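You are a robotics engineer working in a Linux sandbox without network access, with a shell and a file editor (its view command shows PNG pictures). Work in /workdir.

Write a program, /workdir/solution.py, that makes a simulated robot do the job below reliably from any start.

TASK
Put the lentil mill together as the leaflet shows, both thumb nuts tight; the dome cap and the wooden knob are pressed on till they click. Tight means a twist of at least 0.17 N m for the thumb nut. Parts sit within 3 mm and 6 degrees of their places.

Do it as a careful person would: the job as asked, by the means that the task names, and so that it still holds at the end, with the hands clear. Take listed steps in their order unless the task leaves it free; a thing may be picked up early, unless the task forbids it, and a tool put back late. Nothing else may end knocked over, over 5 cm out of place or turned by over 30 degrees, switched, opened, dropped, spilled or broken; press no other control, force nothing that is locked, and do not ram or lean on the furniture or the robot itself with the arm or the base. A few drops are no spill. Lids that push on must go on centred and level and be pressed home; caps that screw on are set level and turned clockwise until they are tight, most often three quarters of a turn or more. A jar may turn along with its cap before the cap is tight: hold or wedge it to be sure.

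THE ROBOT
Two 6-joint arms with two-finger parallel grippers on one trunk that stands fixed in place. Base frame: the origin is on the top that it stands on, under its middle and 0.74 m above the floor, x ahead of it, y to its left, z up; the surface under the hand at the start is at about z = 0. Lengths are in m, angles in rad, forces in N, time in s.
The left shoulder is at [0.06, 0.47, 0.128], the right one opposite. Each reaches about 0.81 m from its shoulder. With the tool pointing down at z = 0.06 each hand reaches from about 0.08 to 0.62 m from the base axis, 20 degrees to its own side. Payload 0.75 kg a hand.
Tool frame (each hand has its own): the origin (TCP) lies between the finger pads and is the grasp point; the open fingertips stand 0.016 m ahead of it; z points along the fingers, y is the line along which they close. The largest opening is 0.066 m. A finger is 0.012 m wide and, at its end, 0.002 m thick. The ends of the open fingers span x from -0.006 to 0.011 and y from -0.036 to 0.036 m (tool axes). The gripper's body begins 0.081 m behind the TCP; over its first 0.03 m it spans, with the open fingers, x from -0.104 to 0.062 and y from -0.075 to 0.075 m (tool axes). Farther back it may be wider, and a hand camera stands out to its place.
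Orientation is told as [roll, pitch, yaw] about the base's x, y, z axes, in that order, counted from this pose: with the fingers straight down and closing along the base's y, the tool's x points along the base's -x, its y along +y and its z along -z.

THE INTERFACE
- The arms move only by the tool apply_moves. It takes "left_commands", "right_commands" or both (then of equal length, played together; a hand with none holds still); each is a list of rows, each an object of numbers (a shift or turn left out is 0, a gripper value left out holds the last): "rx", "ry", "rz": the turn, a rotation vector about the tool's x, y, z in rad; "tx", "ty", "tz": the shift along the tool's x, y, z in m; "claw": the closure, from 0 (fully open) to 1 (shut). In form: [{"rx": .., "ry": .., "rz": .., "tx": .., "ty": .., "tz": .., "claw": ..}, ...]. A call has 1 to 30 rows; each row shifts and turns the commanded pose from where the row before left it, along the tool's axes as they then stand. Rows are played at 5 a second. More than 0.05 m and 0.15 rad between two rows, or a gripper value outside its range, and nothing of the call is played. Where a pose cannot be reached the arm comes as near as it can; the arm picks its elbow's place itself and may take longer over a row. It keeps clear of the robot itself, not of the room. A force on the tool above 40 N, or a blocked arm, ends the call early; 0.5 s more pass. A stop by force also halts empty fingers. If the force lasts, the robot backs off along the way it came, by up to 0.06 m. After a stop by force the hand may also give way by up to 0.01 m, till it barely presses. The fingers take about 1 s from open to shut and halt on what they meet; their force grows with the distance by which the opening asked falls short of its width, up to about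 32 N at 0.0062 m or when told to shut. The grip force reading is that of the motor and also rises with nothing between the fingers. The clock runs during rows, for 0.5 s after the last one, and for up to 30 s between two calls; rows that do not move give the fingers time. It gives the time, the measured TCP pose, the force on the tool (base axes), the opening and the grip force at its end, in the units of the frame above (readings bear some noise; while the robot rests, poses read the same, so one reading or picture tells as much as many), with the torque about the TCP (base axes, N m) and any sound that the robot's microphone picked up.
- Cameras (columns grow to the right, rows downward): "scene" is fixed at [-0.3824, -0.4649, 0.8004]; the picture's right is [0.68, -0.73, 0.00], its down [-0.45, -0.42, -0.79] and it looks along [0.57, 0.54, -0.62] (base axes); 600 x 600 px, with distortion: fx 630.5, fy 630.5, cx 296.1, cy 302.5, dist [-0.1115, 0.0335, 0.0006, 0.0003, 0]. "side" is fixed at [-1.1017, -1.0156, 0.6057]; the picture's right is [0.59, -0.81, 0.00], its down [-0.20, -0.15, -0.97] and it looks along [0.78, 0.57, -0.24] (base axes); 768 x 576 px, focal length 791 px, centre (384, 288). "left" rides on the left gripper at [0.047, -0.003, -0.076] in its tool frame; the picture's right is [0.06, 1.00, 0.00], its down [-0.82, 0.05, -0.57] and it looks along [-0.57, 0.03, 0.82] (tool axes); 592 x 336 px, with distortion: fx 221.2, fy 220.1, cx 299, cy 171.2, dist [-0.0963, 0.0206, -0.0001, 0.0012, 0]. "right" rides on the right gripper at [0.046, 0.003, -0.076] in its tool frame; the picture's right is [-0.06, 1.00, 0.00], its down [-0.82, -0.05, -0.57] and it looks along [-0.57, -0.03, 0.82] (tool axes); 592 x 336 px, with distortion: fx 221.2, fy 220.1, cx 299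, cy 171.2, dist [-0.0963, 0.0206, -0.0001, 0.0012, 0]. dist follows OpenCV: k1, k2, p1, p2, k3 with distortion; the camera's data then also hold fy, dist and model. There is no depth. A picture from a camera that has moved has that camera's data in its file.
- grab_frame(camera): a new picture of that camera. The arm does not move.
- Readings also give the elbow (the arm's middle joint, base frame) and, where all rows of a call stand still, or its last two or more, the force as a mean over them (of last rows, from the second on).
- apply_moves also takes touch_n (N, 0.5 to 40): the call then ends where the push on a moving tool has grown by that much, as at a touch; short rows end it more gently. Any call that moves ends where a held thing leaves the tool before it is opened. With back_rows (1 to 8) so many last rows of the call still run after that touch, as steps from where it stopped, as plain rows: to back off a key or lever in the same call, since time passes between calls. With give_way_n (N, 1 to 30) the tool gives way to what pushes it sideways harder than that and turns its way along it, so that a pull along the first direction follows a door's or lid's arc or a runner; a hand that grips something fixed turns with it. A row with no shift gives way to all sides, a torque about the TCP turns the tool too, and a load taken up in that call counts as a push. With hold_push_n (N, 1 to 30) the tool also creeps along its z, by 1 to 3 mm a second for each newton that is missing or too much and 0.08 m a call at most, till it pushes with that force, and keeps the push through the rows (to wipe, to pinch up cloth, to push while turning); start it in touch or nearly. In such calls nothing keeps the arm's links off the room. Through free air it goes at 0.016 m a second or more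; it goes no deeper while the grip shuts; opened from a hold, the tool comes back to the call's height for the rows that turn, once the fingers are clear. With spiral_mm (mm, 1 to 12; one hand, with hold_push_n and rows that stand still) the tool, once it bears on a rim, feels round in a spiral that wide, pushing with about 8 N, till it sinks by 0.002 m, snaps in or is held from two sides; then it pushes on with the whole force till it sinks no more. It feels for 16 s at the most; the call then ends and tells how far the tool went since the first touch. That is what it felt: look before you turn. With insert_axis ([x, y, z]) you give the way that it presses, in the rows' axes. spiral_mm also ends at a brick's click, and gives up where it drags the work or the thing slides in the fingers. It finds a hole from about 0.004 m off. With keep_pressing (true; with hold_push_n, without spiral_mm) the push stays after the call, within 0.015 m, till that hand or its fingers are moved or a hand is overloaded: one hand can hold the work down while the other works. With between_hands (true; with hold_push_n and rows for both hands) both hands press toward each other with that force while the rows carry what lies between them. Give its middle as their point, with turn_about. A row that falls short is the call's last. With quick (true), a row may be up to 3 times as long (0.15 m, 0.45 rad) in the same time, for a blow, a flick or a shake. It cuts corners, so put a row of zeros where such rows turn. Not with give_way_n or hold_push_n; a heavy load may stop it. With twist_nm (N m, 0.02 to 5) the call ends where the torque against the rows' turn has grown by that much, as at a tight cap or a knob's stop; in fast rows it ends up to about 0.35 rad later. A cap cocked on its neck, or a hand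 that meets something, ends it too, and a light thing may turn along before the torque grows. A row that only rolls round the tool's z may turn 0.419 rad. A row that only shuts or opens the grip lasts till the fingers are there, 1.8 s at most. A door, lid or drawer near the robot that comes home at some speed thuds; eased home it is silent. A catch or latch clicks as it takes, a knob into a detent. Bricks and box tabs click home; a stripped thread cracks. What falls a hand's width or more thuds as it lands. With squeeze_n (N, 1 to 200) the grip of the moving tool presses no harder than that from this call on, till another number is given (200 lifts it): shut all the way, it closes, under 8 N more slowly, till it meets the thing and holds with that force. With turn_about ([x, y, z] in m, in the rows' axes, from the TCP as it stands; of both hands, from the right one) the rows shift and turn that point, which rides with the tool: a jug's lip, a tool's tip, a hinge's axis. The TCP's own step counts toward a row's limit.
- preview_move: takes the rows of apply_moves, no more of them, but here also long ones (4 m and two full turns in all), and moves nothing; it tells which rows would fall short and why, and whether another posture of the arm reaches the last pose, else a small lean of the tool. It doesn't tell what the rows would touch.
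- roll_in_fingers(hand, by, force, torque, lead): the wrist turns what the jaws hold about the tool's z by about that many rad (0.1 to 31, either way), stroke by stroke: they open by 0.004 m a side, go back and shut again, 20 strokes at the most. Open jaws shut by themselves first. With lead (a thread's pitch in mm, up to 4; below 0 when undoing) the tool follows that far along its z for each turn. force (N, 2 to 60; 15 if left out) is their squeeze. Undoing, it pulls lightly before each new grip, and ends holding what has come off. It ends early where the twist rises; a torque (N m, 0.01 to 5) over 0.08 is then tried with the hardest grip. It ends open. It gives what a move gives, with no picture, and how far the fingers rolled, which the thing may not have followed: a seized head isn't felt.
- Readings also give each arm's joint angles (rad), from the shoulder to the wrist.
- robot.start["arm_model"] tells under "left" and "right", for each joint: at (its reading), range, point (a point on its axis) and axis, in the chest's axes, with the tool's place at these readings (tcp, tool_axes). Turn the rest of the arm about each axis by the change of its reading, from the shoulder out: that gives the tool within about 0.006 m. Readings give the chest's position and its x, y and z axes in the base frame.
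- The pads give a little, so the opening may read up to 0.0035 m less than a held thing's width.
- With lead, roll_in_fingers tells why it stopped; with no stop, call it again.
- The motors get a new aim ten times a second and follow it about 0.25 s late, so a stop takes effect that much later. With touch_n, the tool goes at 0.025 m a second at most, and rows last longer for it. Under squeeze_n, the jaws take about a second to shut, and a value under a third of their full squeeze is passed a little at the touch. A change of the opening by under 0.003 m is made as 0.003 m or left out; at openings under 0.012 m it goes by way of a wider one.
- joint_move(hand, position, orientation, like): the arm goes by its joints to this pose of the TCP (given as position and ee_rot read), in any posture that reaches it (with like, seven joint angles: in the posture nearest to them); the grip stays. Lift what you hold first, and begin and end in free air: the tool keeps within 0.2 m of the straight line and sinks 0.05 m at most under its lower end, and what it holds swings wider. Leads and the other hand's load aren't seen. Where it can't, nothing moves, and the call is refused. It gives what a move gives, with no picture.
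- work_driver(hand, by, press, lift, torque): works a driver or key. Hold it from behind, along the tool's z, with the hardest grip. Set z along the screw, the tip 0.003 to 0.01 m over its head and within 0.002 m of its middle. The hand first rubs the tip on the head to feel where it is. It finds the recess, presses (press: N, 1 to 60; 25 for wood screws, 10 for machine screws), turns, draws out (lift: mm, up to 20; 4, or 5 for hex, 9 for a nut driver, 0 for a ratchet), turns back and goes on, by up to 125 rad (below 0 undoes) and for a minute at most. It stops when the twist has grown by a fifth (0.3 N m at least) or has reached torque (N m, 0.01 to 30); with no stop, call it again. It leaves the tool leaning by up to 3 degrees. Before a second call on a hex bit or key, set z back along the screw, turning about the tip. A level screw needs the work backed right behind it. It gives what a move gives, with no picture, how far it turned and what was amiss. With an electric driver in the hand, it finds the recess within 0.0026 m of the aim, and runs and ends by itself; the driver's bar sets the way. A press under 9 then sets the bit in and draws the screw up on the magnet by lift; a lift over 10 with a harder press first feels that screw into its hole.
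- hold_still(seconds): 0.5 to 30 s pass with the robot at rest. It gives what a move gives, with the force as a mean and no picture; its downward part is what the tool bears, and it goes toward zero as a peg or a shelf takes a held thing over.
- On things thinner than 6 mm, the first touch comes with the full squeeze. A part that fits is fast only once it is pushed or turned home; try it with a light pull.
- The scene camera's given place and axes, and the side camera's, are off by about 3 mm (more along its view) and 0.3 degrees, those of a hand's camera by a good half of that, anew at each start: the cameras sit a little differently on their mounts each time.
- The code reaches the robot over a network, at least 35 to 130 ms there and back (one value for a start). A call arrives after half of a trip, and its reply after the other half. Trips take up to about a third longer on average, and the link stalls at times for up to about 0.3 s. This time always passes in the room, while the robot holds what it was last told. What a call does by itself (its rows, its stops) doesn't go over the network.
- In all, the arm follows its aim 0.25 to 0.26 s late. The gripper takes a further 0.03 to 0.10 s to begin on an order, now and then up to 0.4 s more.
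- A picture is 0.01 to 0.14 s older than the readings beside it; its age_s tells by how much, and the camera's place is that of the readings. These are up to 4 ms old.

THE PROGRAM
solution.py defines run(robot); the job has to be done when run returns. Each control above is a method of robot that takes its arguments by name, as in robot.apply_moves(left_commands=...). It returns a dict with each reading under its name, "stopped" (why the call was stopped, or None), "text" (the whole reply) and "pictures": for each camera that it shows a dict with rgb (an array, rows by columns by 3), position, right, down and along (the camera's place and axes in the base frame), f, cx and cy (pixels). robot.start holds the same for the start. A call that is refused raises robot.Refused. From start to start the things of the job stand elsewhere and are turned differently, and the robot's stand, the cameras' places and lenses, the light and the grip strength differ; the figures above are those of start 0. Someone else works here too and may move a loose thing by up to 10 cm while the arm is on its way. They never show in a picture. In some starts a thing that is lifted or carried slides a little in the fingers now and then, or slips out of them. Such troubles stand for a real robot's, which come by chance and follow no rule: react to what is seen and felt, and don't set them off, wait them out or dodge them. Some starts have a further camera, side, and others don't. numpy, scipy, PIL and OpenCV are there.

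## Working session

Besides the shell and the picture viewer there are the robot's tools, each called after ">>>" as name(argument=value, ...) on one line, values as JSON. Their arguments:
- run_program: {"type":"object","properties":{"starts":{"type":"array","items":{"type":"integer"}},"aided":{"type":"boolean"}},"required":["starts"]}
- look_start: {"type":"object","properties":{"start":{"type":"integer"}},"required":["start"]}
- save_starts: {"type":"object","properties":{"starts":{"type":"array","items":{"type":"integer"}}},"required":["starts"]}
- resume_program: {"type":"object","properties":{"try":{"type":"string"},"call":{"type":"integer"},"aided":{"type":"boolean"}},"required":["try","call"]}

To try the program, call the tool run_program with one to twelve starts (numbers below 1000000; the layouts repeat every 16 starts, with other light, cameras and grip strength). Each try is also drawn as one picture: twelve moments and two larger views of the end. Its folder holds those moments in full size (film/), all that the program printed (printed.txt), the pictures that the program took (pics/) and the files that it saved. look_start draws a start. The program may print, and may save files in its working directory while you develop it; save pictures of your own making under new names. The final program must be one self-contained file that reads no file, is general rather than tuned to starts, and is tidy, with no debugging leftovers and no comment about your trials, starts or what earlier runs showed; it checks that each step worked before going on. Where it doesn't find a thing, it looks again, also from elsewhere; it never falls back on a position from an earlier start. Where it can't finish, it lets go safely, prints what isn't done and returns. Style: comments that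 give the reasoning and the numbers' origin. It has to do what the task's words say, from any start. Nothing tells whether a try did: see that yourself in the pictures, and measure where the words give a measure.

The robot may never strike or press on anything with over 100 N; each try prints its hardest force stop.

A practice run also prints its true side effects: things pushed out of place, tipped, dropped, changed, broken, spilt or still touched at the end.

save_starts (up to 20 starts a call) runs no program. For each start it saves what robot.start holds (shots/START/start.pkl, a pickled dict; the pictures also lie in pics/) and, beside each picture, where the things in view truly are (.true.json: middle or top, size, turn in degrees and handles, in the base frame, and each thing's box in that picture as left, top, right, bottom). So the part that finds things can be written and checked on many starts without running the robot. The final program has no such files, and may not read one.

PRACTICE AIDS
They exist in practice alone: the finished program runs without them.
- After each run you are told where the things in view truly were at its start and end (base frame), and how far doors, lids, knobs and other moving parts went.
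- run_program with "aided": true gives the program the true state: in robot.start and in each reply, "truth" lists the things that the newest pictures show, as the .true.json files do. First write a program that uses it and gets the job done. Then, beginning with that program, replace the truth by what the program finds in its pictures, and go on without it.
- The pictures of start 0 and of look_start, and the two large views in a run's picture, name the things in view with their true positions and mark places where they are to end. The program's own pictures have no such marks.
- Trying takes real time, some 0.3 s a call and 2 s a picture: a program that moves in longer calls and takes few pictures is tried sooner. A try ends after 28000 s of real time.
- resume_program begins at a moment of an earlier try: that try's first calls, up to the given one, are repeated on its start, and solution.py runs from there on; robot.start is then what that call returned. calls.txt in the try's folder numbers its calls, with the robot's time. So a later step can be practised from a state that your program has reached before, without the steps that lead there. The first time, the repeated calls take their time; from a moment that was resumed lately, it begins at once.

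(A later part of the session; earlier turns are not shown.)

```bash
cd /workdir && for k in 43 45 51 55; do echo == $k; awk '/flour drawer held/{f=1} /STEP spindle/{exit} f' runs/023_start$k/dev.txt | grep -vE "CHECK|settle|arrive|opening|aim" | cut -c1-125 | head -44; done
```

```text
== 43
ROUND flour drawer held 4 201.4
   tight route -5.196
   #30 held 0.5 286 [199.   69.7  33.9] 0 [ -0.2  -0.    0.7   0.4 -10.6  -1. ] T[232, 70, 51] -89 4
   #31 held 0.51 286 [200.5  72.8  13.9] 0 [-0.1  0.   0.1 -0.1 -1.8  0. ] T[233, 72, 31] -90 4
   on ledge [-90.7  -1.4   2.2  -6.9  37.4  -2.7] [-1.6  2.9  3.5]
   fed [-86.9  -1.2  -0.5] [0.  0.  1.2] [-9.  11.2  1.6]
   fed [-88.5   0.7   1.3] [0.  2.5 2.2] [-9.  10.2  0.4]
   fed [-88.2  -3.3   1.7] [ 0.  -0.4  2.1] [-8.4 10.2  0.5]
   fed [-88.3  -3.    1.2] [0.  0.5 1.8] [-11.    9.6   0.1]
   fed [-88.6   2.5   0.5] [0.  6.2 1.9] [-6.5  4.7 -0.5]
   fed [-88.3  -2.5   2.5] [ 0.  -0.2  2.3] [-7.   7.6 -0.1]
   fed [-88.   -2.8   0.9] [ 0.  -0.6  1.5] [-10.5  11.5   2.5]
   fed [-88.   -0.5   1.9] [0.  2.3 1.6] [-8.2  7.7 -0.3]
   fed [-87.8  -0.9   0.8] [0.  2.7 1.3] [-10.5   9.9  -0.1]
TROUBLE the drawer does not go in ['advance:2517', 'slide_in:2174']
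ROUND flour drawer held 5 248.5
   SLID 0.211
   #32 held 0.5 274 [196.8  70.2   9.1] 0 [  -2.6   -0.1    2.8    0.5 -139.4   -8.3] T[226, 70, 31] -90 3
   tight route -9.66
   #33 held 0.54 273 [232.8 374.6  24.5] -30 [ 0.1 -0.1 -0.2  0.7  3.7 -1.2] T[261, 358, 43] -120 3
   set down [ 0.5 -0.1  1.  -6.4 -8.3 -2.9]
  shift flour drawer left 5 1.559 [163.8 108. ]
   #34 loose 0.65 182 [231.  377.    0.3] -30  T[260, 360, 19] -120 0
   #35 held 0.52 133 [230.4 376.4   0.1] -30 [ 0.2 -0.5  0.2 -0.7 -0.3  5. ] T[259, 359, 19] -120 0
   #36 held 0.56 133 [167.4 106.2  28.6] -60 [0.1 0.1 0.  0.9 0.6 4.5] T[183, 77, 48] -150 1
   set down [ 0.7 -0.4 -0.1  0.3 -3.4 -0.1]
ROUND flour drawer loose 6 284.2
  plan flour drawer 0.559 [array([ -5.7, -60. ]), array([-5.7, -0.4])]
   #37 loose 0.55 318 [163.8 107.2  -0.1] -60  T[179, 78, 19] -150 0
   #38 held 0.51 282 [164.3 107.5   0.2] -60 [-0.1 -0.6 -0.3 -0.4 -7.8  3.8] T[179, 79, 19] -150 0
ROUND flour drawer held 7 293.0
   #39 held 0.49 283 [195.8  72.6  29.5] -1 [-0.1  0.   0.2  0.5 -4.3  1.1] T[229, 72, 46] -91 3
   #40 held 0.46 283 [199.8  72.9  13.5] -1 [-0.   0.   0.   0.4 -1.   1. ] T[233, 72, 30] -90 4
   on ledge [-91.6  -1.4   2.3  -7.3  42.    0.2] [-2.4  2.8  3.7]
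   fed [-76.5  -1.3   2. ] [0.  0.  1.2] [-2.8  8.4 -0.5]
   fed [-62.9  -0.3   0.2] [0.  0.8 0.7] [-3.8  7.4 -0.2]
   fed [-49.1   0.3   1.2] [0.  0.9 1.3] [-4.1  9.  -0.4]
   fed [-38.4   0.4   1.1] [0.  0.7 1.3] [-5.3  8.1 -1.5]
ROUND flour drawer perched 8 318.2
   #41 loose 0.46 161 [256.3  69.5   7.8] 0  T[288, 70, 27] -90 0
   #42 held 0.34 70 [256.6  71.4   7.6] 2 [ -0.2  -0.5   0.5  -0.6   1.6 -40.8] T[288, 70, 27] -91 0
   fed [-24.6   0.8  -0.9] [0.  0.  1.2] [-4.2  7.7 -0.7]
   fed [-12.3   0.3   0.4] [ 0.  -0.5  2.5] [-4.9  7.5 -0.1]
   fed [-8.  -2.2 -1.4] [ 0.  -0.7  2.9] [-12.8  12.3   2.6]
== 45
ROUND flour drawer held 4 229.2
   tight route -1.393
   #33 held 0.49 287 [191.9  71.5  29.6] 0 [-0.1 -0.1  0.2 -0.  -5.3 -2.1] T[230, 75, 46] -90 3
   #34 held 0.5 289 [196.5  67.3  15.2] 0 [-0.   0.   0.   0.2 -0.5  1.3] T[235, 70, 31] -90 4
   on ledge [-92.5  -0.4   3.5  -7.   43.7   3. ] [-2.4  3.9  4.8]
   fed [-88.2  -0.7   1.4] [0.  0.  1.2] [-7.9 11.6  1.2]
   fed [-80.8   0.1   2.2] [0.  2.2 1.1] [-3.7  6.9  0.1]
   fed [-67.8   1.2   1.1] [0.  3.3 0.5] [-3.2  7.6 -0.2]
   fed [-56.8   1.8   0.4] [0.  3.6 0.6] [-3.9  2.6 -0.2]
   fed [-46.4   1.8   1. ] [0.  3.6 1. ] [-9.5  9.3  0.3]
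   fed [-46.3   1.9   0.7] [0.  3.6 1.9] [-7.9 10.1 -0.3]
   fed [-43.3   1.9   2. ] [0.  3.6 3.3] [-3.3  2.5 -2.8]
ROUND flour drawer perched 5 264.2
   #35 loose 0.41 180 [245.7  68.3   8.1] 0  T[283, 71, 27] -90 2
   SLID 0.34
   #36 held 0.47 69 [246.5  69.5  10.3] 1 [ -0.8  -0.4  -2.2  -0.8   1.2 -21.5] T[283, 71, 26] -91 2
   fed [-40.5  -2.7   1.5] [0.  0.  1.2] [-7.7  8.5  5.7]
   fed [-41.7  -0.9   1.4] [0.  1.6 1.7] [-9.6  8.7  4.3]
   fed [-35.4   1.1   2.1] [0.  2.2 2.7] [-5.9  8.4  3. ]
   fed [-26.4   0.7   2.5] [0.  1.5 3. ] [-5.2  6.8  1.2]
   fed [-16.3   0.1   2.9] [0.  1.1 3.1] [-5.2  8.   2.8]
   fed [-9.4 -0.1  2.7] [0.  1.1 2.9] [-7.   7.6  2.4]
   fed [-9.1 -2.6  2. ] [0.  1.1 2.8] [-10.2   6.7   5.2]
   fed [-2.8 -0.4  3. ] [0.  2.7 3.9] [-8.1  7.8  2.7]
   fed [-2.9 -0.4  3.7] [0.  2.9 4.8] [-8.4  7.9  0.5]
   fed [-2.7 -0.8  3.6] [0.  3.  5.7] [-8.7  6.8  0.5]
   SLID 0.278
   #37 held 0.42 36 [284.1  68.6  10. ] -1 [  2.5   0.2   1.9  -0.8 270.2   9.9] T[326, 71, 27] -90 0
   home -5.274
TROUBLE the drawer does not go home ['advance:2526', 'push_drawer:2205']
ROUND flour drawer perched 6 303.6
   #38 loose 0.43 86 [289.6  68.3   7.9] 0  T[326, 71, 27] -90 0
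   #39 held 0.31 46 [289.4  68.    8.1] 0 [ 0.2 -0.5 -0.1 -0.7  0.1  0.4] T[326, 71, 27] -90 0
   fed [-0.8 -0.9  0.7] [0.  0.  1.2] [-9.  11.2  1.4]
   SLID 0.256
   #40 held 0.41 46 [290.2  68.3   6.2] 1 [ -1.7  -0.    2.8   1.3  61.1 -22.2] T[326, 70, 27] -90 1
   home 0.818
== 51
ROUND flour drawer held 5 222.7
   tight route -4.604
   #32 held 0.5 284 [201.8  65.6  34.5] 0 [-0.3 -0.1  0.3  0.  -8.6 -2.8] T[235, 68, 52] -90 3
   #33 held 0.49 284 [200.9  68.8  14.2] 0 [-0.   0.1  0.1  1.  -1.1  1.8] T[234, 70, 31] -90 4
   on ledge [-91.8   0.3   1.9  -0.5  41.1  -2.3] [-0.7  3.5  3.9]
   fed [-78.3   0.5   1. ] [0.  0.  1.2] [-4.1  8.  -0.1]
   fed [-66.1  -0.8   0.2] [ 0.  -0.3  1.3] [-5.   8.7  0.3]
   fed [-56.    0.5   0.6] [0.  0.2 1.9] [-4.5  6.4 -0.3]
   fed [-40.4   0.9   0.8] [ 0.  -0.1  2.3] [-4.3  7.7 -0.3]
ROUND flour drawer perched 6 245.3
   #34 loose 0.45 166 [253.7  69.5   7.9] 0  T[286, 71, 27] -90 0
   SLID 0.367
   #35 held 0.53 81 [259.   68.4   1.8] 0 [ -5.3  -0.2   6.2  -0.3 -33.1  -3.6] T[286, 70, 27] -89 0
   fed [-34.2   0.2  -2.9] [0.  0.  1.2] [-10.1  11.3  -4.1]
   fed [-33.6   0.8  -2.5] [ 0.  -0.1  4.4] [-9.1 10.6 -3.1]
   fed [-33.4   0.8  -2.1] [ 0.  -0.6  5.6] [-9.4 10.5 -3.8]
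   fed [-33.1   0.2  -2. ] [ 0.  -1.1  6.3] [-11.4  12.3  -5.7]
   fed [-32.9   0.5  -1.7] [ 0.  -1.2  7. ] [-10.1  12.2  -6.1]
   fed [-32.6   0.5  -1.6] [ 0.  -1.5  7.7] [-9.9 12.6 -5.9]
   #36 held 0.37 81 [259.8  70.2   6.5] 1 [  1.1  -0.2   0.4   0.3  -5.6 -24.6] T[289, 70, 29] -90 2
   home -34.478
TROUBLE the drawer does not go home ['advance:2526', 'push_drawer:2205']
ROUND flour drawer perched 7 278.2
   #37 loose 0.41 157 [255.8  69.3   7.8] 0  T[288, 70, 27] -90 0
   SLID 0.338
   #38 held 0.52 72 [261.5  68.1   2.8] 0 [ -5.7  -0.2   5.2  -0.2 -42.8  -3.6] T[288, 70, 27] -88 0
   fed [-26.8  -0.2  -2.7] [0.  0.  1.2] [-6.2  8.3 -0.6]
   fed [-25.8  -0.5  -2.8] [0.  0.1 3.5] [-9.9 10.2 -3.8]
   fed [-25.3   1.   -2.8] [0.  0.5 4.9] [-8.9 10.4 -2.9]
   fed [-25.5   1.4  -2.8] [ 0.  -0.1  5.6] [-11.5  11.8  -4.4]
   fed [-24.2   0.   -2.6] [ 0.  -1.   6.3] [-10.2  11.4  -4.7]
   fed [-23.9   0.2  -2.3] [ 0. -1.  7.] [-9.5 11.3 -3.4]
   fed [-23.7   0.5  -1.9] [ 0.  -1.1  7.7] [-9.4 11.9 -4.7]
   #39 held 0.39 55 [271.4  69.8   6.7] 1 [ -1.4  -0.1  -0.1   0.1   2.7 -19.9] T[301, 70, 28] -90 2
   home -22.883
TROUBLE the drawer does not go home ['advance:2526', 'push_drawer:2205']
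ROUND flour drawer perched 8 310.9
   #40 loose 0.37 140 [269.3  68.7   7. ] 0  T[301, 70, 27] -90 0
   #41 held 0.27 51 [269.   69.8   7.7] 1 [  0.3  -0.6   0.3  -0.7  -0.  -22.7] T[301, 70, 27] -91 0
   fed [-14.5   1.    0.1] [0.  0.  1.2] [-5.7  9.1  2.5]
   fed [-1.6 -0.2  0.5] [ 0.  -0.6  1.9] [-10.3  12.5   2.1]
   fed [-1.7  0.3  0.7] [ 0.  -0.5  3. ] [-9.2 11.9  1.3]
   fed [-0.8  0.7  2.1] [ 0.  -0.7  4.4] [-9.9 12.   2.1]
   SLID 0.269
== 55
ROUND flour drawer held 4 213.8
   tight route -6.205
   #32 held 0.34 288 [202.5  68.2  33.9] 0 [ 0.2  0.3  0.4 -2.4 11.8 -0.9] T[235, 70, 49] -90 6
   SLID 0.351
   #33 held 0.5 289 [201.8  69.8  15.4] -1 [ 0.5 -0.1  0.5  0.7 18.4  8. ] T[235, 72, 31] -90 5
   on ledge [-91.8  -0.4   4.2  -4.6  42.9   1.3] [-1.3  2.3  4.7]
   fed [-87.8  -1.2   2.1] [0.  0.  1.2] [-8.1 11.   3.2]
   fed [-83.3   1.2   2.4] [0.  2.5 0.7] [-3.8  6.1  0.3]
   fed [-73.1   1.1   1.2] [ 0.   2.9 -0. ] [-3.2  6.5 -0.8]
   fed [-63.8   1.3   1.4] [ 0.   3.3 -0.1] [-4.7  5.1  0.7]
   fed [-54.2   1.2   0.9] [ 0.   3.6 -0.2] [-4.1  6.6 -0.6]
   fed [-41.1   1.    0.8] [ 0.  4. -0.] [-4.7  6.4  0.1]
ROUND flour drawer perched 5 245.0
   #34 loose 0.44 182 [253.2  69.    7.9] -1  T[285, 71, 27] -91 0
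   #35 held 0.39 73 [253.4  69.2   8.1] 1 [ -0.2  -0.4   0.   -0.5   0.  -15.2] T[285, 71, 27] -91 0
   fed [-29.2   0.6  -0.4] [0.  0.  1.2] [-4.4  5.3  1.2]
   fed [-17.    0.8  -0.1] [ 0.  -0.4  2.1] [-5.1  8.   1.5]
   fed [-4.4  0.4  0.2] [ 0.  -0.8  2.9] [-3.6  7.   0.7]
   fed [-0.8 -0.4  0.6] [ 0.  -1.1  3.5] [-9.2 11.   1. ]
   SLID 0.283
   #36 held 0.42 48 [296.1  67.9   8.1] 0 [-2.8  0.   0.8  0.   7.3 -7.7] T[326, 70, 27] -91 1
   home 1.547
```

```bash
cd /workdir && cat src/g_plan.py; grep -n "def \|^class " src/h_find.py; grep -n "def search" -B42 -A60 src/h_find.py | sed -n 1,125p
```

```text
# ----------------------------------------------------------------------------
# Room for the hand, and ways to hold a part
# ----------------------------------------------------------------------------

def hull_planes(corners):
    return np.unique(ConvexHull(np.array(corners) * MM).equations.round(6), axis=0)


def box_corners(x, y, z):
    return [(a, b, c) for a in x for b in y for c in z]


# Convex pieces of the gripper (mm, tool's frame; a finger's y counts outward from its pad).
FINGER_TIP = np.array([(-4, 0, 16), (8, 0, 16)]) * MM
FINGER_SOLIDS = [hull_planes(box_corners((-4, 8), (0, 2.5), (16.5,)) + box_corners((-6, 11), (0, 5), (6,))
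                             + box_corners((-22, 18), (0, 32), (-44,))),
                 hull_planes(box_corners((-22, 25), (0, 33), (-44,)) + box_corners((-27, 25), (0, 51), (-52, -81)))]
# The fingers' rail, the wrist, a bracket on one side and the camera on the other.
BODY = [box_corners((-30, 28), (-76, 76), (-80, -112)), box_corners((-34, 34), (-34, 34), (-112, -230)),
        box_corners((-106, 0), (-28, 28), (-98, -160)), box_corners((28, 66), (-20, 20), (-66, -100))]
BODY_CORNERS, BODY_SOLIDS = np.vstack(BODY) * MM, [hull_planes(corners) for corners in BODY]


def outside(planes, points):
    """At least how far the nearest of points (3 by n) lies outside a convex solid."""
    return (planes[:, :3] @ points + planes[:, 3:]).max(0).min(initial=1.0)


def room(tool, opening, points, load=None):
    """The least gap between points and the hand at tool; load is a held part's hull in the tool's frame."""
    local = tool[:3, :3].T @ (points - tool[:3, 3]).T
    local = local[:, (local[0] ** 2 + local[1] ** 2 < 0.15 ** 2) & (local[2] < (0.04 if load is None else 0.13))]
    folded = np.array([local[0], np.abs(local[1]) - opening / 2, local[2]])
    gaps = [outside(planes, folded) for planes in FINGER_SOLIDS] + [outside(planes, local) for planes in BODY_SOLIDS]
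    gaps.append(apply(tool, BODY_CORNERS)[:, 2].min())   # the table
    return min(gaps + ([] if load is None else [outside(load, local)]))


def grip_pose(hold, spin, pitch, floors=()):
    """The tool in the part's frame, with the point of hold 7 mm up from the fingertips.

    These stay above each of floors, given as a normal and a height along it, or else above that of hold.
    """
    R = hand_axes(spin, pitch)
    tool = frame(hold.point - R @ (hold.ahead, 0, 9 * MM), R)
    tips = np.vstack([FINGER_TIP + (0, side * (hold.jaws / 2 + 2.5 * MM), 0) for side in (-1, 1)])
    for normal, height in floors or [(UP, hold.floor)]:
        way = normal - R[:, 1] * (normal @ R[:, 1])   # the part stays midway between the fingers
        tool[:3, 3] += way * max(0.0, height - (apply(tool, tips) @ normal).min()) / (way @ normal)
    return tool


Grip = namedtuple('Grip', 'strain hold tool')
LEAN_COST = 3.0   # strain per rad of the hand's lean


def grips_for(kind, holds, before=UP, after=UP):
    """The grips, easiest first, for a part whose direction before points up when it is taken, and after when it is left.

    To tip it, the hand leans half that turn one way at first, and as far the other way in the end.
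    """
    grips = []
    for hold in holds:
        floors = [(UP, hold.floor) if up[2] > 0.95 else (up, (kind.cloud @ up).min() + 2 * MM) for up in (before, after)]
        for spin in hold.spins:
            ups = np.array([before, after]) @ turn((0, 0, spin))
            askew = np.abs(ups[:, 1]).max()   # of the closing axis; it is best level
            for lean in hold.leans if askew < (0.55 if kind is CRANK else 0.2) else ():
                tool = grip_pose(hold, spin, np.arctan2(*ups.sum(0)[::2]) + lean, floors)
                grips.append(Grip(LEAN_COST * (abs(lean) + askew) + 1.0 * (hold is not holds[0]), hold, tool))
    return sorted(grips, key=lambda grip: grip.strain)


# The robot's camera post stands on the base's origin and leans back.
POST = np.array([(r * np.cos(a) - 0.2 * z, r * np.sin(a), z) for a in np.arange(0, 6.2, np.pi / 8)
                 for r, z in [(0.055, 0.02), (0.055, 0.04)] + [(0.03, z) for z in np.arange(0.06, 0.5, 0.02)]])

LEAFLET_CLOUD = np.array([np.array(LEAFLET_SIZE) * (s, y, s) for s in np.linspace(0, 1, 28)
                          for y in np.linspace(-1, 1, 35)]) * MM
MILL_CLOUD = np.vstack([MILL.cloud(), lattice((FRONT * MM, -FRONT * MM), (-0.085, 0.085), DECK * MM)])
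BLOCK_CLOUD = BLOCK.cloud()
# Another job's tools and boxes lie at the right, from 0.37 m beside the mill on; none is over 0.06 m high.
NEIGHBOURS = lattice((-0.2, 0.2), (-0.45, -0.37), 0.06, 0.015)
WALL_Y = 0.50   # the room's wall, from the mill, less a margin


class Part:
    """One of the parts. seat is where it belongs in the mill's frame, place where it is or last was."""

    def __init__(self, kind, seat):
        self.kind, self.seat, self.place = kind, seat, None
        self.state = 'missing'   # or 'loose' on the table, 'held', 'perched' on the mill but not home, 'fitted'
        self.on_stud = False     # a nut's thread has been started
        self.tumbled = False     # it may have fallen over

    def lose(self):
        self.state, self.tumbled = 'missing', True

    @property
    def cloud(self):
        return apply(self.place, self.kind.cloud)

    def alike(self, place):
        """Of the poses that look like place, the one that is headed most like the part's own."""
        turned = yaw_of(inverse(place) @ self.place)
        return place @ frame(yaw=turned - wrap(turned, 2 * np.pi / self.kind.fold) if self.kind.fold else turned)


class Bench:
    """What stands where, and how the arms get about among it."""

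    def __init__(self, robot):
        self.robot, self.rig = robot, Rig(robot.start)
        self.arms = self.left, self.right = [Arm(robot, side, self.rig) for side in SIDES]
        self.parts, self.leaflet, self.block = [Part(*step) for step in STEPS], None, None

    def part(self, kind):
        return next(part for part in self.parts if part.kind is kind)

    def those(self, *states):
        return [part for part in self.parts if part.state in states]

    def unseen_height(self):
        """How high the parts stand whose places are not known."""
        return max([0.0] + [part.kind.top(rest) + 0.005 for part in self.those('missing') for rest in part.kind.rests])

    def clutter(self, without=None, more=()):
        """Points on everything but the part without, which has room around it even among the neighbours."""
        neighbours = apply(self.rig.mill, NEIGHBOURS)
        if without is not None and without.state == 'loose':
            neighbours = neighbours[cKDTree(without.cloud[:, :2]).query(neighbours[:, :2])[0] > 0.03]
        clouds = [apply(self.rig.mill, MILL_CLOUD), neighbours, POST, *more]
        clouds += [part.cloud for part in self.those('loose', 'perched', 'fitted') if part is not without]
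        if self.leaflet is not None:
            clouds.append(apply(self.leaflet, LEAFLET_CLOUD))
        if self.block is not None:
            clouds.append(apply(self.block, BLOCK_CLOUD))
        return np.vstack(clouds)

    def off_wall(self, arm, q, tool):
        """The upper arm (0.3 m long, some 0.06 by 0.1 m thick) leans back toward the wall when the hand is near."""
        elbow = arm.chain.shoulder[1] + (0.3 * np.sin(-q[1]) + 0.03) * np.sin(q[0]) + 0.05 * abs(np.cos(q[0]))
        return self.rig.mill[1, 3] + WALL_Y - max(elbow, apply(tool, BODY_CORNERS)[:, 1].max() + 0.005)

    def strain(self, arm, tool, opening, clutter, rise):
        """How ill a pose suits, with a straight way up by rise: 0 at best, infinite if it can't be had."""
        q, above = arm.rough(tool), arm.rough(lifted(tool, rise))
        if q is None or above is None or min(self.off_wall(arm, q, tool), self.off_wall(arm, above, tool)) < 0:
            return np.inf
        # What lies lower than the fingertips is no matter.
        clutter = clutter[clutter[:, 2] > apply(tool, FINGER_TIP)[:, 2].min() - 1.2 * MM]
        gaps = 1.0
        for share in (0, 0.5, 1):
            gaps = min(gaps, room(lifted(tool, rise * share), opening, clutter))
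            if gaps < 1.5 * MM:
                return np.inf
        return 3 * max(0.0, 1 - gaps / 0.009) ** 2 + 0.02 * q[5] ** 4 + 5 * max(0.0, 0.8 - above[2])

    def cruising(self, arm, q):
        """A posture high over everything, near the readings q."""
        x, y, _ = arm.chain.shoulder
        reach = np.clip(np.hypot(*(self.rig.tool(arm.side, q)[:2, 3] - (x, y))), 0.35, 0.46)
        return np.r_[q[0], arm.rough(frame((x + reach, y, 0.25), hand_axes()))[1:5], q[5]]

    def route(self, arm, goal, opening):
        """Stops (joint readings) on a free way to the readings goal."""
        clutter, load = self.clutter(), None
        if arm.held:
            corners = apply(arm.grip, arm.held.kind.cloud)
            load = ConvexHull(corners).equations

        def freedom(q):
            tool = self.rig.tool(arm.side, q)
            low = apply(tool, corners if arm.held else FINGER_TIP)[:, 2].min() - self.unseen_height()
            return min(room(tool, opening, clutter, load), low, self.off_wall(arm, q, tool) + 0.02)

        def detours(q):
            up = arm.rough(lifted(self.rig.tool(arm.side, q), 0.04))
            high = self.cruising(arm, q)
            return [way for way in ([], [up], [high], [up, high]) if all(stop is not None for stop in way)]

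        ends = [(self.rig.tool(arm.side, q)[:3, 3], freedom(q)) for q in (arm.q, goal)]
        ways = [out + back[::-1] + [goal] for out in detours(arm.q) for back in detours(goal)]
        best = (-np.inf, None)
        for way in sorted(ways, key=lambda way: np.abs(np.diff([arm.q] + way, axis=0))[:, :3].sum() + 0.01 * len(way)):
            spare = np.inf
            for a, b in zip([arm.q] + way, way):
                for q in np.linspace(a, b, 2 + int(np.abs(b - a).max() / 0.04))[1:]:
                    if spare > best[0]:
                        # 20 mm all the way, but near an end no more than there is at that end.
                        at = self.rig.tool(arm.side, q)[:3, 3]
                        wanted = min([0.02] + [free - 0.002 + 0.2 * np.linalg.norm(at - end) for end, free in ends])
                        spare = min(spare, freedom(q) - wanted)
            if spare >= 0:
                return way
            best = max(best, (spare, way), key=lambda pair: pair[0])
        log('   tight route', best[0] * 1e3)  # DEV
        if best[0] < -0.012:
            raise Trouble('no free way for the hand')
        return best[1]

    def travel(self, arm, tool, width=None):
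        goal = tool if tool.ndim == 1 else arm.need(tool)
        arm.anchor()
        arm.swing(self.route(arm, goal, max(arm.opening, width or 0)), width=width)

    def make_way(self, arm):
        """Sends the other arm home."""
        other = self.right if arm is self.left else self.left
        if np.abs(other.q - other.home).max() > 0.05:
            self.travel(other, other.home)

    def rise_clear(self, arm):
        """Draws the hand, and what it holds, straight up from among the things beside it."""
        tool, clutter = arm.pose, self.clutter()
        lowest = np.vstack([FINGER_TIP] + ([apply(arm.grip, arm.held.kind.cloud)] if arm.held else []))
        beside = clutter[np.hypot(*(clutter[:, :2] - tool[:2, 3]).T) < 0.04, 2]
        rise = min(0.12, beside.max(initial=self.unseen_height()) + 0.012 - apply(tool, lowest)[:, 2].min())
        while rise > 0.002 and arm.rough(lifted(tool, rise), 0.0) is None:
            rise -= 0.01
        if rise > 0.002:
            arm.glide(lifted(tool, rise), rest=0)
16:class Survey(Bench):
18:    def screens(self, shot, *sought):
25:    def room_shots(self):
36:    def find_furniture(self):
60:    def sight_mill(self, shot, reach=15):
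75:    def look_from(self, arm, tool):
86:    def view(self, arm, target, yaw, pitch, distance, roll=0.0):
97:    def calibrate(self, arm):
108:    def refine_leaflet(self, shots):
117:    def table(self):
129:    def sharpness(self, shot, camera, points):
140:    def outlooks(self, cells):
152:    def tour(self, weights_of, shots=()):
160:        def worth(sharpness):
184:def rings(z, *radii):
189:def level_edges(kind, z, middle):
196:def half_turn(count):
200:def standing(kind, yaws=(0.0,), middle=0.0, height=0.0):
219:def shown_edges(kind, rest, eye):
227:def fallen_sign(kind, rest):
244:def in_block(kind, place):
248:def footprint(cloud):
254:def shows_hole(shot, pose):
260:class Lead:
263:    def __init__(self, kind, place, sign=None, spot=None, peak=0.0):
268:    def middle(self):
272:    def weight(self):
276:    def score(self):
280:    def evidence(self):
284:    def looks(self, targets):
288:    def outdone(self, leads):
293:class Finder(Survey):
295:    def put(self, part, place):
301:    def sight_on_table(self, shot, kind, guesses, spread, reach):
312:    def blockers(self):
320:    def collect(self, shot, leads, kinds, fallen, known):
343:    def rate(self, lead, shots):
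353:    def choose(self, leads, parts, targets):
371:    def close_look(self, target, earlier):
382:    def search(self, shots):
394:        def weights_of(cells):
398:        def doubtful(lead):
340-                    if sight and sight.score > 0.3:
341-                        leads.append(Lead(sign.kind, sign.kind.grounded(sight.place, guesses[0]), sign, spot, peak))
342-
343-    def rate(self, lead, shots):
344-        """Lets the shots vote, each by its sharpness there and by the share of the part that it shows."""
345-        for shot in shots:
346-            if shot not in lead.votes:
347-                sharp = self.sharpness(shot, shot.pose, lead.middle[None] * (1, 1, 0.5))[0]
348-                sight = sharp > 0.55 and self.sight_on_table(shot, lead.kind, [lead.place], 0.004, 3)
349-                lead.votes[shot] = ((sharp - 0.5) * sight.share, sight.score, sight.count) if sight else (0.0, 0.0, 0)
350-                if sight and sight.score > 0.4 and lead.votes[shot] == max(lead.votes.values()):
351-                    lead.place = lead.kind.grounded(sight.place, lead.place)
352-
353-    def choose(self, leads, parts, targets):
354-        """Gives each of parts the best lead of its kind that lies clear of better ones; returns those leads."""
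355-        chosen, taken = [], [np.ones((1, 2))]
356-        if self.block is not None and self.part(SPINDLE) not in parts:
357-            taken.append(footprint(apply(self.block, BLOCK_CLOUD)))
358-        for part in parts:
359-            part.state = 'missing'
360-        leads = [lead for lead in leads if lead.score > (0.4 if lead.kind in LARGE or lead.looks(targets) else 0.33)]
361-        for lead in sorted(leads, key=lambda lead: -lead.score - 0.3 * (lead.kind in LARGE)):
362-            part = next((part for part in parts if part.kind is lead.kind and part.state == 'missing'), None)
363-            cloud = apply(lead.place, lead.kind.cloud)
364-            overlap = np.mean(cKDTree(np.vstack(taken)).query(footprint(cloud))[0] < 0.002)
365-            if part and overlap < 0.2 and not lead.outdone(leads):
366-                self.put(part, lead.place)
367-                chosen.append(lead)
368-                taken.append(footprint(apply(self.block, BLOCK_CLOUD) if in_block(lead.kind, lead.place) else cloud))
369-        return chosen
370-
371-    def close_look(self, target, earlier):
372-        """A shot of target from near, by whichever hand can get there, or None; each time from another side."""
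373-        for pitch in (-0.4, 0.0):
374-            for arm in sorted(self.arms, key=lambda arm: np.linalg.norm(arm.chain.shoulder - target)):
375-                x, y, _ = target - arm.chain.shoulder
376-                for yaw in np.arctan2(y, x) + 1.9 * earlier + np.array([0, 0.5, -0.5, 1.1, -1.1, 2.4, -2.4]):
377-                    shot = self.view(arm, target, yaw, pitch, 0.15)
378-                    if shot is not None:
379-                        return shot
380-        return None
381-
382:    def search(self, shots):
383-        """Finds the missing parts, most likely near where they last were; also notes others that have moved."""
384-        parts, shots, targets = self.those('missing', 'loose'), list(shots), []
385-        kinds, known = {part.kind for part in parts}, [part.cloud for part in self.those('loose')]
386-        fallen = {part.kind for part in self.those('missing') if part.tumbled}
387-        lasts = [part.place[:2, 3] for part in self.those('missing') if part.place is not None]
388-        leads = [Lead(part.kind, part.place) for part in self.those('loose')]
389-        for lead in leads:
390-            lead.votes[None] = (0.4, 0.7, 0)   # as from one good shot
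391-        for shot in shots:
392-            self.collect(shot, leads, kinds, fallen, known)
393-
394-        def weights_of(cells):
395-            nearness = [np.exp(-(np.linalg.norm(cells[:, :2] - last, axis=1) / 0.09) ** 2) for last in lasts]
396-            return sum(nearness, np.full(len(cells), 0.01))
397-
398-        def doubtful(lead):
399-            needed = 2 if lead.sign and lead.kind in fallen else lead.score < 0.5 or lead.weight < 0.3
400-            return lead.looks(targets) < needed
401-
402-        tour = self.tour(weights_of, tuple(shots))
403-        for _ in range(SEARCH_SHOTS):
404-            for lead in leads:
405-                self.rate(lead, shots)
406-            chosen = self.choose(leads, parts, targets)
407-            doubts = [lead for lead in chosen if doubtful(lead)]
408-            log('   search', len(shots), [p.kind.name for p in self.those('missing')], [(d.kind.name, int(d.score * 100), int(d.weight * 100), int(d.place[2, 2] * 100)) for d in doubts])  # DEV
409-            if len(chosen) < len(parts):
410-                shot = next(tour, None)
411-            elif doubts:
412-                shot = self.close_look(doubts[0].middle, doubts[0].looks(targets))
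413-                targets.append(doubts[0].middle)
414-            else:
415-                log_found(chosen, shots)  # DEV
416-                return
417-            if shot is not None:
418-                keep(shot, 'tour')  # DEV
419-                shots.append(shot)
420-                self.collect(shot, leads, kinds, fallen, known)
421-        for part in self.those('missing'):
422-            part.lose()
423-        if self.those('missing'):
424-            raise NotFound('the %s is not to be found' % self.those('missing')[0].kind.name)
```

```bash
cd /workdir && sed -n 14,108p src/h_find.py; sed -n 140,200p src/c_vision.py; grep -hE "mill 0.* " runs/023_start*/dev.txt | head -0; for d in runs/023_start*; do awk '/wooden knob perched/{f=1} f' $d/dev.txt | grep -E "loose 0" | awk '{printf "%s ",$3}'; echo; done
```

```text
class Survey(Bench):

    def screens(self, shot, *sought):
        """What may hide the things sought (parts, or MILL) in a shot, with poses in the camera's frame."""
        things = [(part.kind.model, part.place) for part in self.those('perched', 'fitted') if part not in sought]
        things += [(arm.held.kind.model, arm.pose @ arm.grip) for arm in self.arms if arm.held not in (None, *sought)]
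        things += [] if MILL in sought else [(MILL, self.rig.mill)]
        return [(model, inverse(shot.pose) @ place) for model, place in things]

    def room_shots(self):
        """Pictures of the whole table: from the fixed cameras, then from each hand."""
        for camera in ('scene', 'side'):
            if camera in self.robot.start['pictures']:
                yield Shot(self.robot.grab_frame(camera=camera)['pictures'][camera])
        for arm in self.arms:
            inward = -np.sign(arm.chain.shoulder[1])
            arm.anchor(arm.need(frame((0.3, -0.2 * inward, 0.3), hand_axes(0.9 * inward))))
            yield arm.look()
            arm.anchor(arm.home)

    def find_furniture(self):
        """The mill and the leaflet: both stand ahead of the robot and face it, more or less."""
        mill = leaflet = None
        for shot in self.room_shots():
            keep(shot, 'room')  # DEV
            flat = belief(shot, (1, 1, 0.001), (0.001, 0.001, 0.2))
            if mill is None:
                guesses = [frame(at, yaw=yaw) for at in lattice((0.25, 0.45), (-0.1, 0.3), 0, 0.05)
                           for yaw in (-0.15, 0, 0.15)]
                sight = seek(shot, MILL, guesses, flat, 22, (), 8, WIDE)
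                log('room mill', sight and (sight.score, sight.count, sight.place[:3, 3] * 1e3))  # DEV
                mill = upright(sight.place, 0.0) if sight and sight.score > 0.45 and sight.count > 200 else None
            if leaflet is None:
                guesses = [frame(at, yaw=yaw) for at in lattice((0.42, 0.62), (-0.15, 0.35), 0, 0.05)
                           for yaw in np.linspace(-0.25, 0.25, 11)]
                sight = seek(shot, LEAFLET, guesses, flat, 22, (), 10, WIDE)
                log('room leaflet', sight and (sight.score, sight.count, sight.place[:3, 3] * 1e3))  # DEV
                leaflet = upright(sight.place, 0.0) if sight and sight.score > 0.5 and sight.count > 100 else None
            if mill is not None and leaflet is not None:
                break
        if mill is None:
            raise Trouble('the mill is not to be seen')
        self.rig.mill_guess, self.leaflet = mill, leaflet

    def sight_mill(self, shot, reach=15):
        if sum(side == shot.side for side, *_ in self.rig.sights) < 2:
            # An arm's first sights may be off by 6 degrees and 30 mm: try other rolls and distances, too.
            pose = inverse(shot.pose) @ self.rig.mill
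            guesses = [shot.pose @ nudge(pose, np.r_[pose[:3, 3] * farther, 0, 0, roll])
                       for roll in np.linspace(-0.12, 0.12, 5) for farther in (-0.05, 0, 0.05)]
            reach = 45
        else:
            guesses = [self.rig.mill]
        sight = seek(shot, MILL, guesses, belief(shot, 0.02, 0.06), reach, self.screens(shot, MILL), 4, WIDE)
        log_sight('mill', None, sight, shot, sight and gap(sight.place, self.rig.mill) * 1e3)  # DEV
        if sight and sight.score > 0.45 and sight.count > 200:
            self.rig.learn(sight)
            self.rig.place(shot)

    def look_from(self, arm, tool):
        """A shot with the hand at tool, or None if the way there is barred: there are other places to look from."""
        try:
            self.make_way(arm)
            self.travel(arm, tool, FULL_OPENING)
        except (Trouble, self.robot.Refused) as trouble:
            log('   no look', str(trouble))  # DEV
            print('A view is left out: %s' % trouble)
            return None
        return arm.look()

    def view(self, arm, target, yaw, pitch, distance, roll=0.0):
        """Looks at target from distance or a little farther, with the hand so turned; None if it can't get there."""
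        R, mount = hand_axes(yaw, pitch, roll), self.rig.mounts[arm.side]
        for farther in (0, 0.025, 0.05):
            # The line of sight passes between the fingertips.
            tool = frame(target - R @ (unit((-0.27, 0, 0.96)) * (distance + farther) + mount[:3, 3]), R)
            high = tool[2, 3] > self.unseen_height() + 0.03
            if high and self.strain(arm, tool, FULL_OPENING, self.clutter(), 0.0) < 2.5:
                return self.look_from(arm, tool)
        return None

    def calibrate(self, arm):
        shots = []
        for view in MILL_VIEWS[arm.side]:
            shot = self.view(arm, self.rig.mill[:3, 3] + DECK * MM * UP, *view)
            if shot is not None:
                self.sight_mill(shot)
                shots.append(shot)
        if sum(side == arm.side for side, *_ in self.rig.sights) < 3:
            raise Trouble('the %s hand does not make out the mill' % arm.side)
        return shots

    def refine_leaflet(self, shots):
        return offsets[rows, best], trust[rows, best]

    def slide(self, reach):
        """How well the points lie on like-directed edges, for every shift of up to reach px."""
        field = cv2.copyMakeBorder(self.shot.directions(), reach, reach, reach, reach, cv2.BORDER_CONSTANT)
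        stencil, (u, v) = stencil_of(self.pixels, self.normals)
        patch = field[v:v + stencil.shape[0] + 2 * reach, u:u + stencil.shape[1] + 2 * reach]
        return cv2.matchTemplate(patch, stencil, cv2.TM_CCORR)


def pose_rows(outline, pose):
    """How far each edge point moves across its edge (px) with nudge(pose, step)."""
    arms = outline.points @ pose[:3, :3].T
    seen = arms + pose[:3, 3]
    base = outline.shot.project(seen)
    shift = np.stack([((outline.shot.project(seen + 1e-5 * e) - base) * outline.normals).sum(1)
                      for e in np.eye(3)], 1) / 1e-5
    return np.hstack([shift, np.cross(arms, shift)])


def belief(shot, shift, spin, axes=None):
    """Prior information for a pose in the camera's frame, from its spread along the base's (or other) axes."""
    spread = np.r_[np.broadcast_to(shift, 3), np.broadcast_to(spin, 3)]
    B = np.kron(np.eye(2), shot.pose[:3, :3] if axes is None else axes)
    return B.T @ np.diag(spread ** -2.0) @ B


class Sight:
    """A model fitted to a shot, starting from pose (camera's frame) and drawn toward prior by info.

    score is the share of the expected edges that the picture bears out.
    """

    def __init__(self, shot, model, pose, info, prior=None, others=(), reaches=(4, 3, 2, 2)):
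        prior = pose if prior is None else prior
        self.shot, self.pose, self.info = shot, pose, np.zeros((6, 6))
        self.score, self.count, self.share = 0.0, 0, 0.0
        for reach in reaches:
            outline = Outline(shot, model, self.pose, others)
            if len(outline.points) < 12:
                self.score = 0.0
                return
            offsets, trust = outline.match(reach)
            J, step = pose_rows(outline, self.pose), np.zeros(6)
            # Edges scatter by 0.25 px, but neighbours err alike: each counts as good to 1 px only.
            for width in (reach, reach / 2, reach / 3):
                weight = trust / (1 + ((offsets - J @ step) / width) ** 2) ** 2
                self.info = J.T @ (J * weight[:, None])
                step = np.linalg.solve(self.info + info, J.T @ (weight * offsets) - info @ gap(self.pose, prior))
            self.pose = nudge(self.pose, step)
            left = offsets - J @ step
            self.score = float(np.mean(trust * np.exp(-(left / 0.7) ** 2)))
            self.count, self.share = len(left), outline.share

    @property
    def place(self):
        return self.shot.pose @ self.pose


WIDE = (8, 6, 4, 3, 2, 2)   # px; for a large thing whose size in the picture is unsure

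0.61 0.66 0.62 
0.49 0.49 0.59 
0.68 0.73 0.6 
0.64 0.66 0.71 
0.36 0.24 
0.55 0.63 0.67 
0.57 0.53 0.58 
0.62 0.67 0.69 
0.58 0.55 0.6 
0.62 0.74 0.73 
0.56 0.61 0.68 
0.63 0.69 0.73 
```

```bash
cd /workdir && grep -h -B1 "knob on" runs/023_start*/dev.txt | cut -c1-80 | paste - - - | cut -c1-130; cat off.py; sed -n 95,190p src/a_geom.py
```

```text
   #108 crank 0.62 151 [ 1.  -0.6  0.3  0.7  1.9 51.6] 	   knob on 0.518 12.524	--
   #108 crank 0.68 151 [ 0.9 -0.   0.  -0.7 -0.6  6.6] 	   knob on 2.968 10.144	--
   #105 crank 0.67 155 [ 1.   0.6  0.1 -0.9 -2.2 10.2] 	   knob on -0.744 12.947	--
   #99 crank 0.67 159 [-0.3  1.   0.3 -7.2 -2.  11.8] 	   knob on -0.341 13.19	--
   #137 crank 0.42 225 [  1.2  -1.    0.6  -1.    4.1 271.3] 	   knob on 1.066 11.893	--
   #114 crank 0.77 145 [ 0.6 -1.4  0.3  1.1  1.9 31.6] 	   knob on -0.682 13.778	--
   #98 crank 0.72 129 [-0.3 -0.9  0.   2.6  1.5 66.7] 	   knob on 1.269 11.469	--
   #114 crank 0.57 151 [ 0.6 -0.6  0.2  2.3  0.5 10.7] 	   knob on 1.57 11.327	--
   #100 crank 0.79 141 [ 0.6 -0.3  0.3 -2.5 -0.3 19.2] 	   knob on 1.997 10.84	--
   #104 crank 0.68 152 [ 1.2 -0.3  0.2 -1.5 -0.6 22.5] 	   knob on 0.528 12.333	--
   #112 crank 0.7 141 [ 0.  -1.1  0.1  1.4  1.4 38.6] 	   knob on 1.24 11.488	--
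   #100 crank 0.77 99 [ 0.4 -0.9  0.2  0.4  1.   0.4] 	   knob on -0.37 13.48	
from lib2 import *
import zlib,base64,time
src=open('devlog.py').read();exec(src[src.index('def restore'):src.index('def log_rig')])
def Counted(r,n): return r
def job_at(run,call=None):
    D=loadall(f'runs/{run}/states.pkl');d=D[-1] if call is None else [x for x in D if x['call']==call][0]
    return restore(None,base64.b64encode(zlib.compress(pickle.dumps(d))))[0]
def why(job,arm,tool,opening,clutter,rise):
    q,above=arm.rough(tool),arm.rough(lifted(tool,rise))
    if q is None or above is None:
        o=arm.chain.outline(tool);return 'reach%s'%('' if o is None else np.round(o-job.rig.errors(arm.side)[:6],2))
    if min(job.off_wall(arm,q,tool),job.off_wall(arm,above,tool))<0: return 'wall'
    c=clutter[clutter[:,2]>apply(tool,FINGER_TIP)[:,2].min()-1.2*MM]
    return 'gap %.1f'%(1e3*min(room(lifted(tool,rise*s),opening,c) for s in(0,.5,1)))
        pieces = [line_points(a, b, pitch) for a, b in zip(points, ends)]
        self.points, self.tangents = (np.vstack(x) for x in zip(*pieces))

    def edges(self, eye):
        return self.points, self.tangents

    def hides(self, points, eye):
        return np.zeros(len(points), bool)


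class Block(Wire):
    """A box from corner low to corner high.

    skip names faces (as '-z') whose edges do not show. What lies within bore
    of the z axis stands in a well, and is not hidden by the box.
    """

    def __init__(self, low, high, pitch=3.0, skip=(), bore=0.0):
        self.low, self.high, self.bore = np.array(low) * MM, np.array(high) * MM, bore * MM
        pieces = []
        for k in range(3):
            i, j = (k + 1) % 3, (k + 2) % 3
            for si, sj in ((0, 0), (0, 1), (1, 0), (1, 1)):
                if '-+'[si] + 'xyz'[i] in skip or '-+'[sj] + 'xyz'[j] in skip:
                    continue
                a = np.zeros(3)
                a[i], a[j], a[k] = (low, high)[si][i], (low, high)[sj][j], low[k]
                b = a.copy()
                b[k] = high[k]
                pieces.append(line_points(a, b, pitch))
        pieces.append((np.zeros((0, 3)), np.zeros((0, 3))))
        self.points, self.tangents = (np.vstack(x) for x in zip(*pieces))

    def hides(self, points, eye):
        ray = eye - points + 1e-12
        a, b = (self.low + 0.1 * MM - points) / ray, (self.high - 0.1 * MM - points) / ray
        enter, leave = np.minimum(a, b).max(1), np.maximum(a, b).min(1)
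        return (leave > np.maximum(enter, 0)) & (enter < 1) & (np.hypot(*points.T[:2]) >= self.bore)


class Lathe:
    """A body of revolution about z from a profile of (radius, z) corners.

    rims lists the corners that always show as circles (all, if None); the others
    show only as outlines. slot cuts away |y| < slot. place moves the whole body.
    """

    def __init__(self, profile, rims=None, pitch=1.5, slot=0.0, place=None):
        profile = np.array(profile, float)
        self.slot, self.place = slot * MM, np.eye(4) if place is None else place
        points, tangents, faces = [np.zeros((0, 3))], [np.zeros((0, 3))], [np.zeros((0, 2, 3))]
        for i, (r, z) in enumerate(profile):
            sharp = rims is None or i in rims
            if r > 0 and (sharp or 0 < i < len(profile) - 1):
                n = max(12, 4 * int(np.pi * r / pitch / 2 + 0.37))
                a = (np.arange(n) + 0.5) * 2 * np.pi / n
                a = a[np.abs(r * np.sin(a)) >= slot]
                points.append(np.c_[r * np.cos(a), r * np.sin(a), z + 0 * a] * MM)
                tangents.append(np.c_[-np.sin(a), np.cos(a), 0 * a])
                # The normals of the two faces that meet there; opposed ones make it show from everywhere.
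                slopes = [(1, 0), (-1, 0)] if sharp else np.diff(profile[i - 1:i + 2], axis=0)
                faces.append(np.stack([np.c_[dz * np.cos(a), dz * np.sin(a), -dr + 0 * a] for dr, dz in slopes], 1))
        self.points, self.tangents, self.faces = np.vstack(points), np.vstack(tangents), np.vstack(faces)
        self.a, self.b = profile[:-1] * MM, profile[1:] * MM
        # Outline points ride on the walls that rise; each has its radius, height and slope.
        walls = [np.zeros((0, 3))]
        for a, b in zip(profile[:-1], profile[1:]):
            if b[1] - a[1] > 0.2:
                n = max(1, int(np.linalg.norm(b - a) / pitch + 0.37))
                s = (np.arange(n)[:, None] + 0.5) / n
                walls.append(np.c_[(a + s * (b - a)) * MM, np.full(n, (b[0] - a[0]) / (b[1] - a[1]))])
        self.walls = np.vstack(walls)

    def edges(self, eye):
        eye = apply(inverse(self.place), eye)
        r, z, slope = self.walls.T
        cosine = (r + slope * (eye[2] - z)) / (np.hypot(eye[0], eye[1]) + 1e-9)
        facing = np.einsum('nij,nj->ni', self.faces, eye - self.points)
        points, tangents = [self.points], [self.tangents * (facing.prod(1) <= 0)[:, None]]
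        for side in (-1, 1):
            a = np.arctan2(eye[1], eye[0]) + side * np.arccos(np.clip(cosine, -1, 1))
            # A wall seen from within its cone has no outline: such points go onto the axis with no tangent.
            real = (np.abs(cosine) < 1)[:, None]
            points.append(np.c_[r * np.cos(a), r * np.sin(a), z] * np.where(real, 1, [0, 0, 1]))
            tangents.append(unit(np.c_[slope * np.cos(a), slope * np.sin(a), 1 + 0 * a]) * real)
        return apply(self.place, np.vstack(points)), np.vstack(tangents) @ self.place[:3, :3].T

    def hides(self, points, eye):
        back = inverse(self.place)
        points = apply(back, points)
        ray = unit(apply(back, eye) - points)
        x, y, z = points.T[:, :, None]
        dx, dy, dz = ray.T[:, :, None]
        (r0, z0), (r1, z1) = self.a.T, self.b.T
        flat = np.abs(z1 - z0) < 1e-7
        slope = (r1 - r0) / np.where(flat, 1, z1 - z0)
```

```bash
cd /workdir && for d in runs/02[023]_start*; do awk '/plan ring burr/{p=$0} /ring burr held/{f=1} f&&/dipped/{print FILENAME, p, $0; exit}' $d/dev.txt; done | sed -e 's/runs.//; s/.dev.txt//; s/plan ring burr//; s/array//g' | tr -s ' ' | cut -c1-120
```

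```text
022_start20 0.611 [([-11.5, -94.1]), ([-11.5, -15.1])] dipped [-0.3 0.4 6. -0. 0.9 -1.6] [ 0. -0.9 2.8] 
022_start30 0.0 [([ 0. , -75.4]), ([ 0. , -75.2])] dipped [ 0.7 -1.3 8.3 -3.4 -4.7 -0.7] [-5.9 6. 4.4] 
022_start32 0.0 [([ 0. , -65.4]), ([ 0., -45.])] dipped [-0.2 -0.2 3. 9.7 7.1 -6.7] [-3.4 3.9 0.6] 
023_start43 1.082 [([ -20.1, -129.3]), ([-20.1, -90.4])] dipped [ 1. -0.3 7.3 0.8 -3. 3.3] [-1.3 1.3 4.4] 
023_start44 0.137 [([ 0. , -164.9]), ([ 0. , -104.7])] dipped [ 0.1 -1.1 5.5 0.7 0.3 -0. ] [-0.1 -1.2 2. ] 
023_start45 0.36 [([ 5.7, -0.2]), ([ 5.7, -0.1])] dipped [ 1.1 -0.4 5.3 0.4 -1.4 3.4] [-0.6 -0.3 3.6] 
023_start46 0.018 [([ 0. , -89.8]), ([ 0. , -0.1])] dipped [-0.4 0.4 1.4 12.4 7.2 -0.9] [-5.3 4.5 -1.5] 
023_start47 2.221 [([ -37.2, -164. ]), ([-37.2, -75.4])] dipped [ 1.1 -1. 7.8 -3. 1.9 2.2] [-3.1 4.6 3.5] 
023_start48 0.1 [([ 0. , -140.4]), ([ 0. , -120.2])] dipped [0.3 0.2 8.2 0.1 1.2 2.7] [-1.1 1.4 6.3] 
023_start50 0.427 [([ -5.7, -150. ]), ([ -5.7, -119.7])] dipped [-0.3 0.3 7.3 3.9 -3.8 -1.4] [-4.2 5.9 3.4] 
023_start51 0.075 [([ 0. , -150.4]), ([0. , 0.1])] dipped [ 0.7 1.2 7.7 -0.9 -0.9 -1.3] [-0.3 0.9 1.7] 
023_start52 0.743 [([-11.5, -94. ]), ([-11.5, -15.1])] dipped [ 1.5 -1.1 7.9 -1.9 -1.7 -4.4] [-4. 6.9 4.5] 
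023_start53 1.664 [([28.6, 21.5]), ([ 28.6, -164.7])] dipped [-0.3 -0.2 8. 4.6 -4.5 -2.4] [-4.9 7.8 4.1] 
023_start54 0.263 [([ 0. , -15.2]), ([ 0. , -74.6])] dipped [ 0.5 -0.8 5.9 -2.6 -1.4 -2. ] [-2.2 3.2 2.9] 
023_start55 0.326 [([ 5.7, -29.7]), ([ 5.7, -0.3])] dipped [ 0.5 -0.2 3.5 3.3 5.9 1.9] [-2.6 3.4 0.1] 
```

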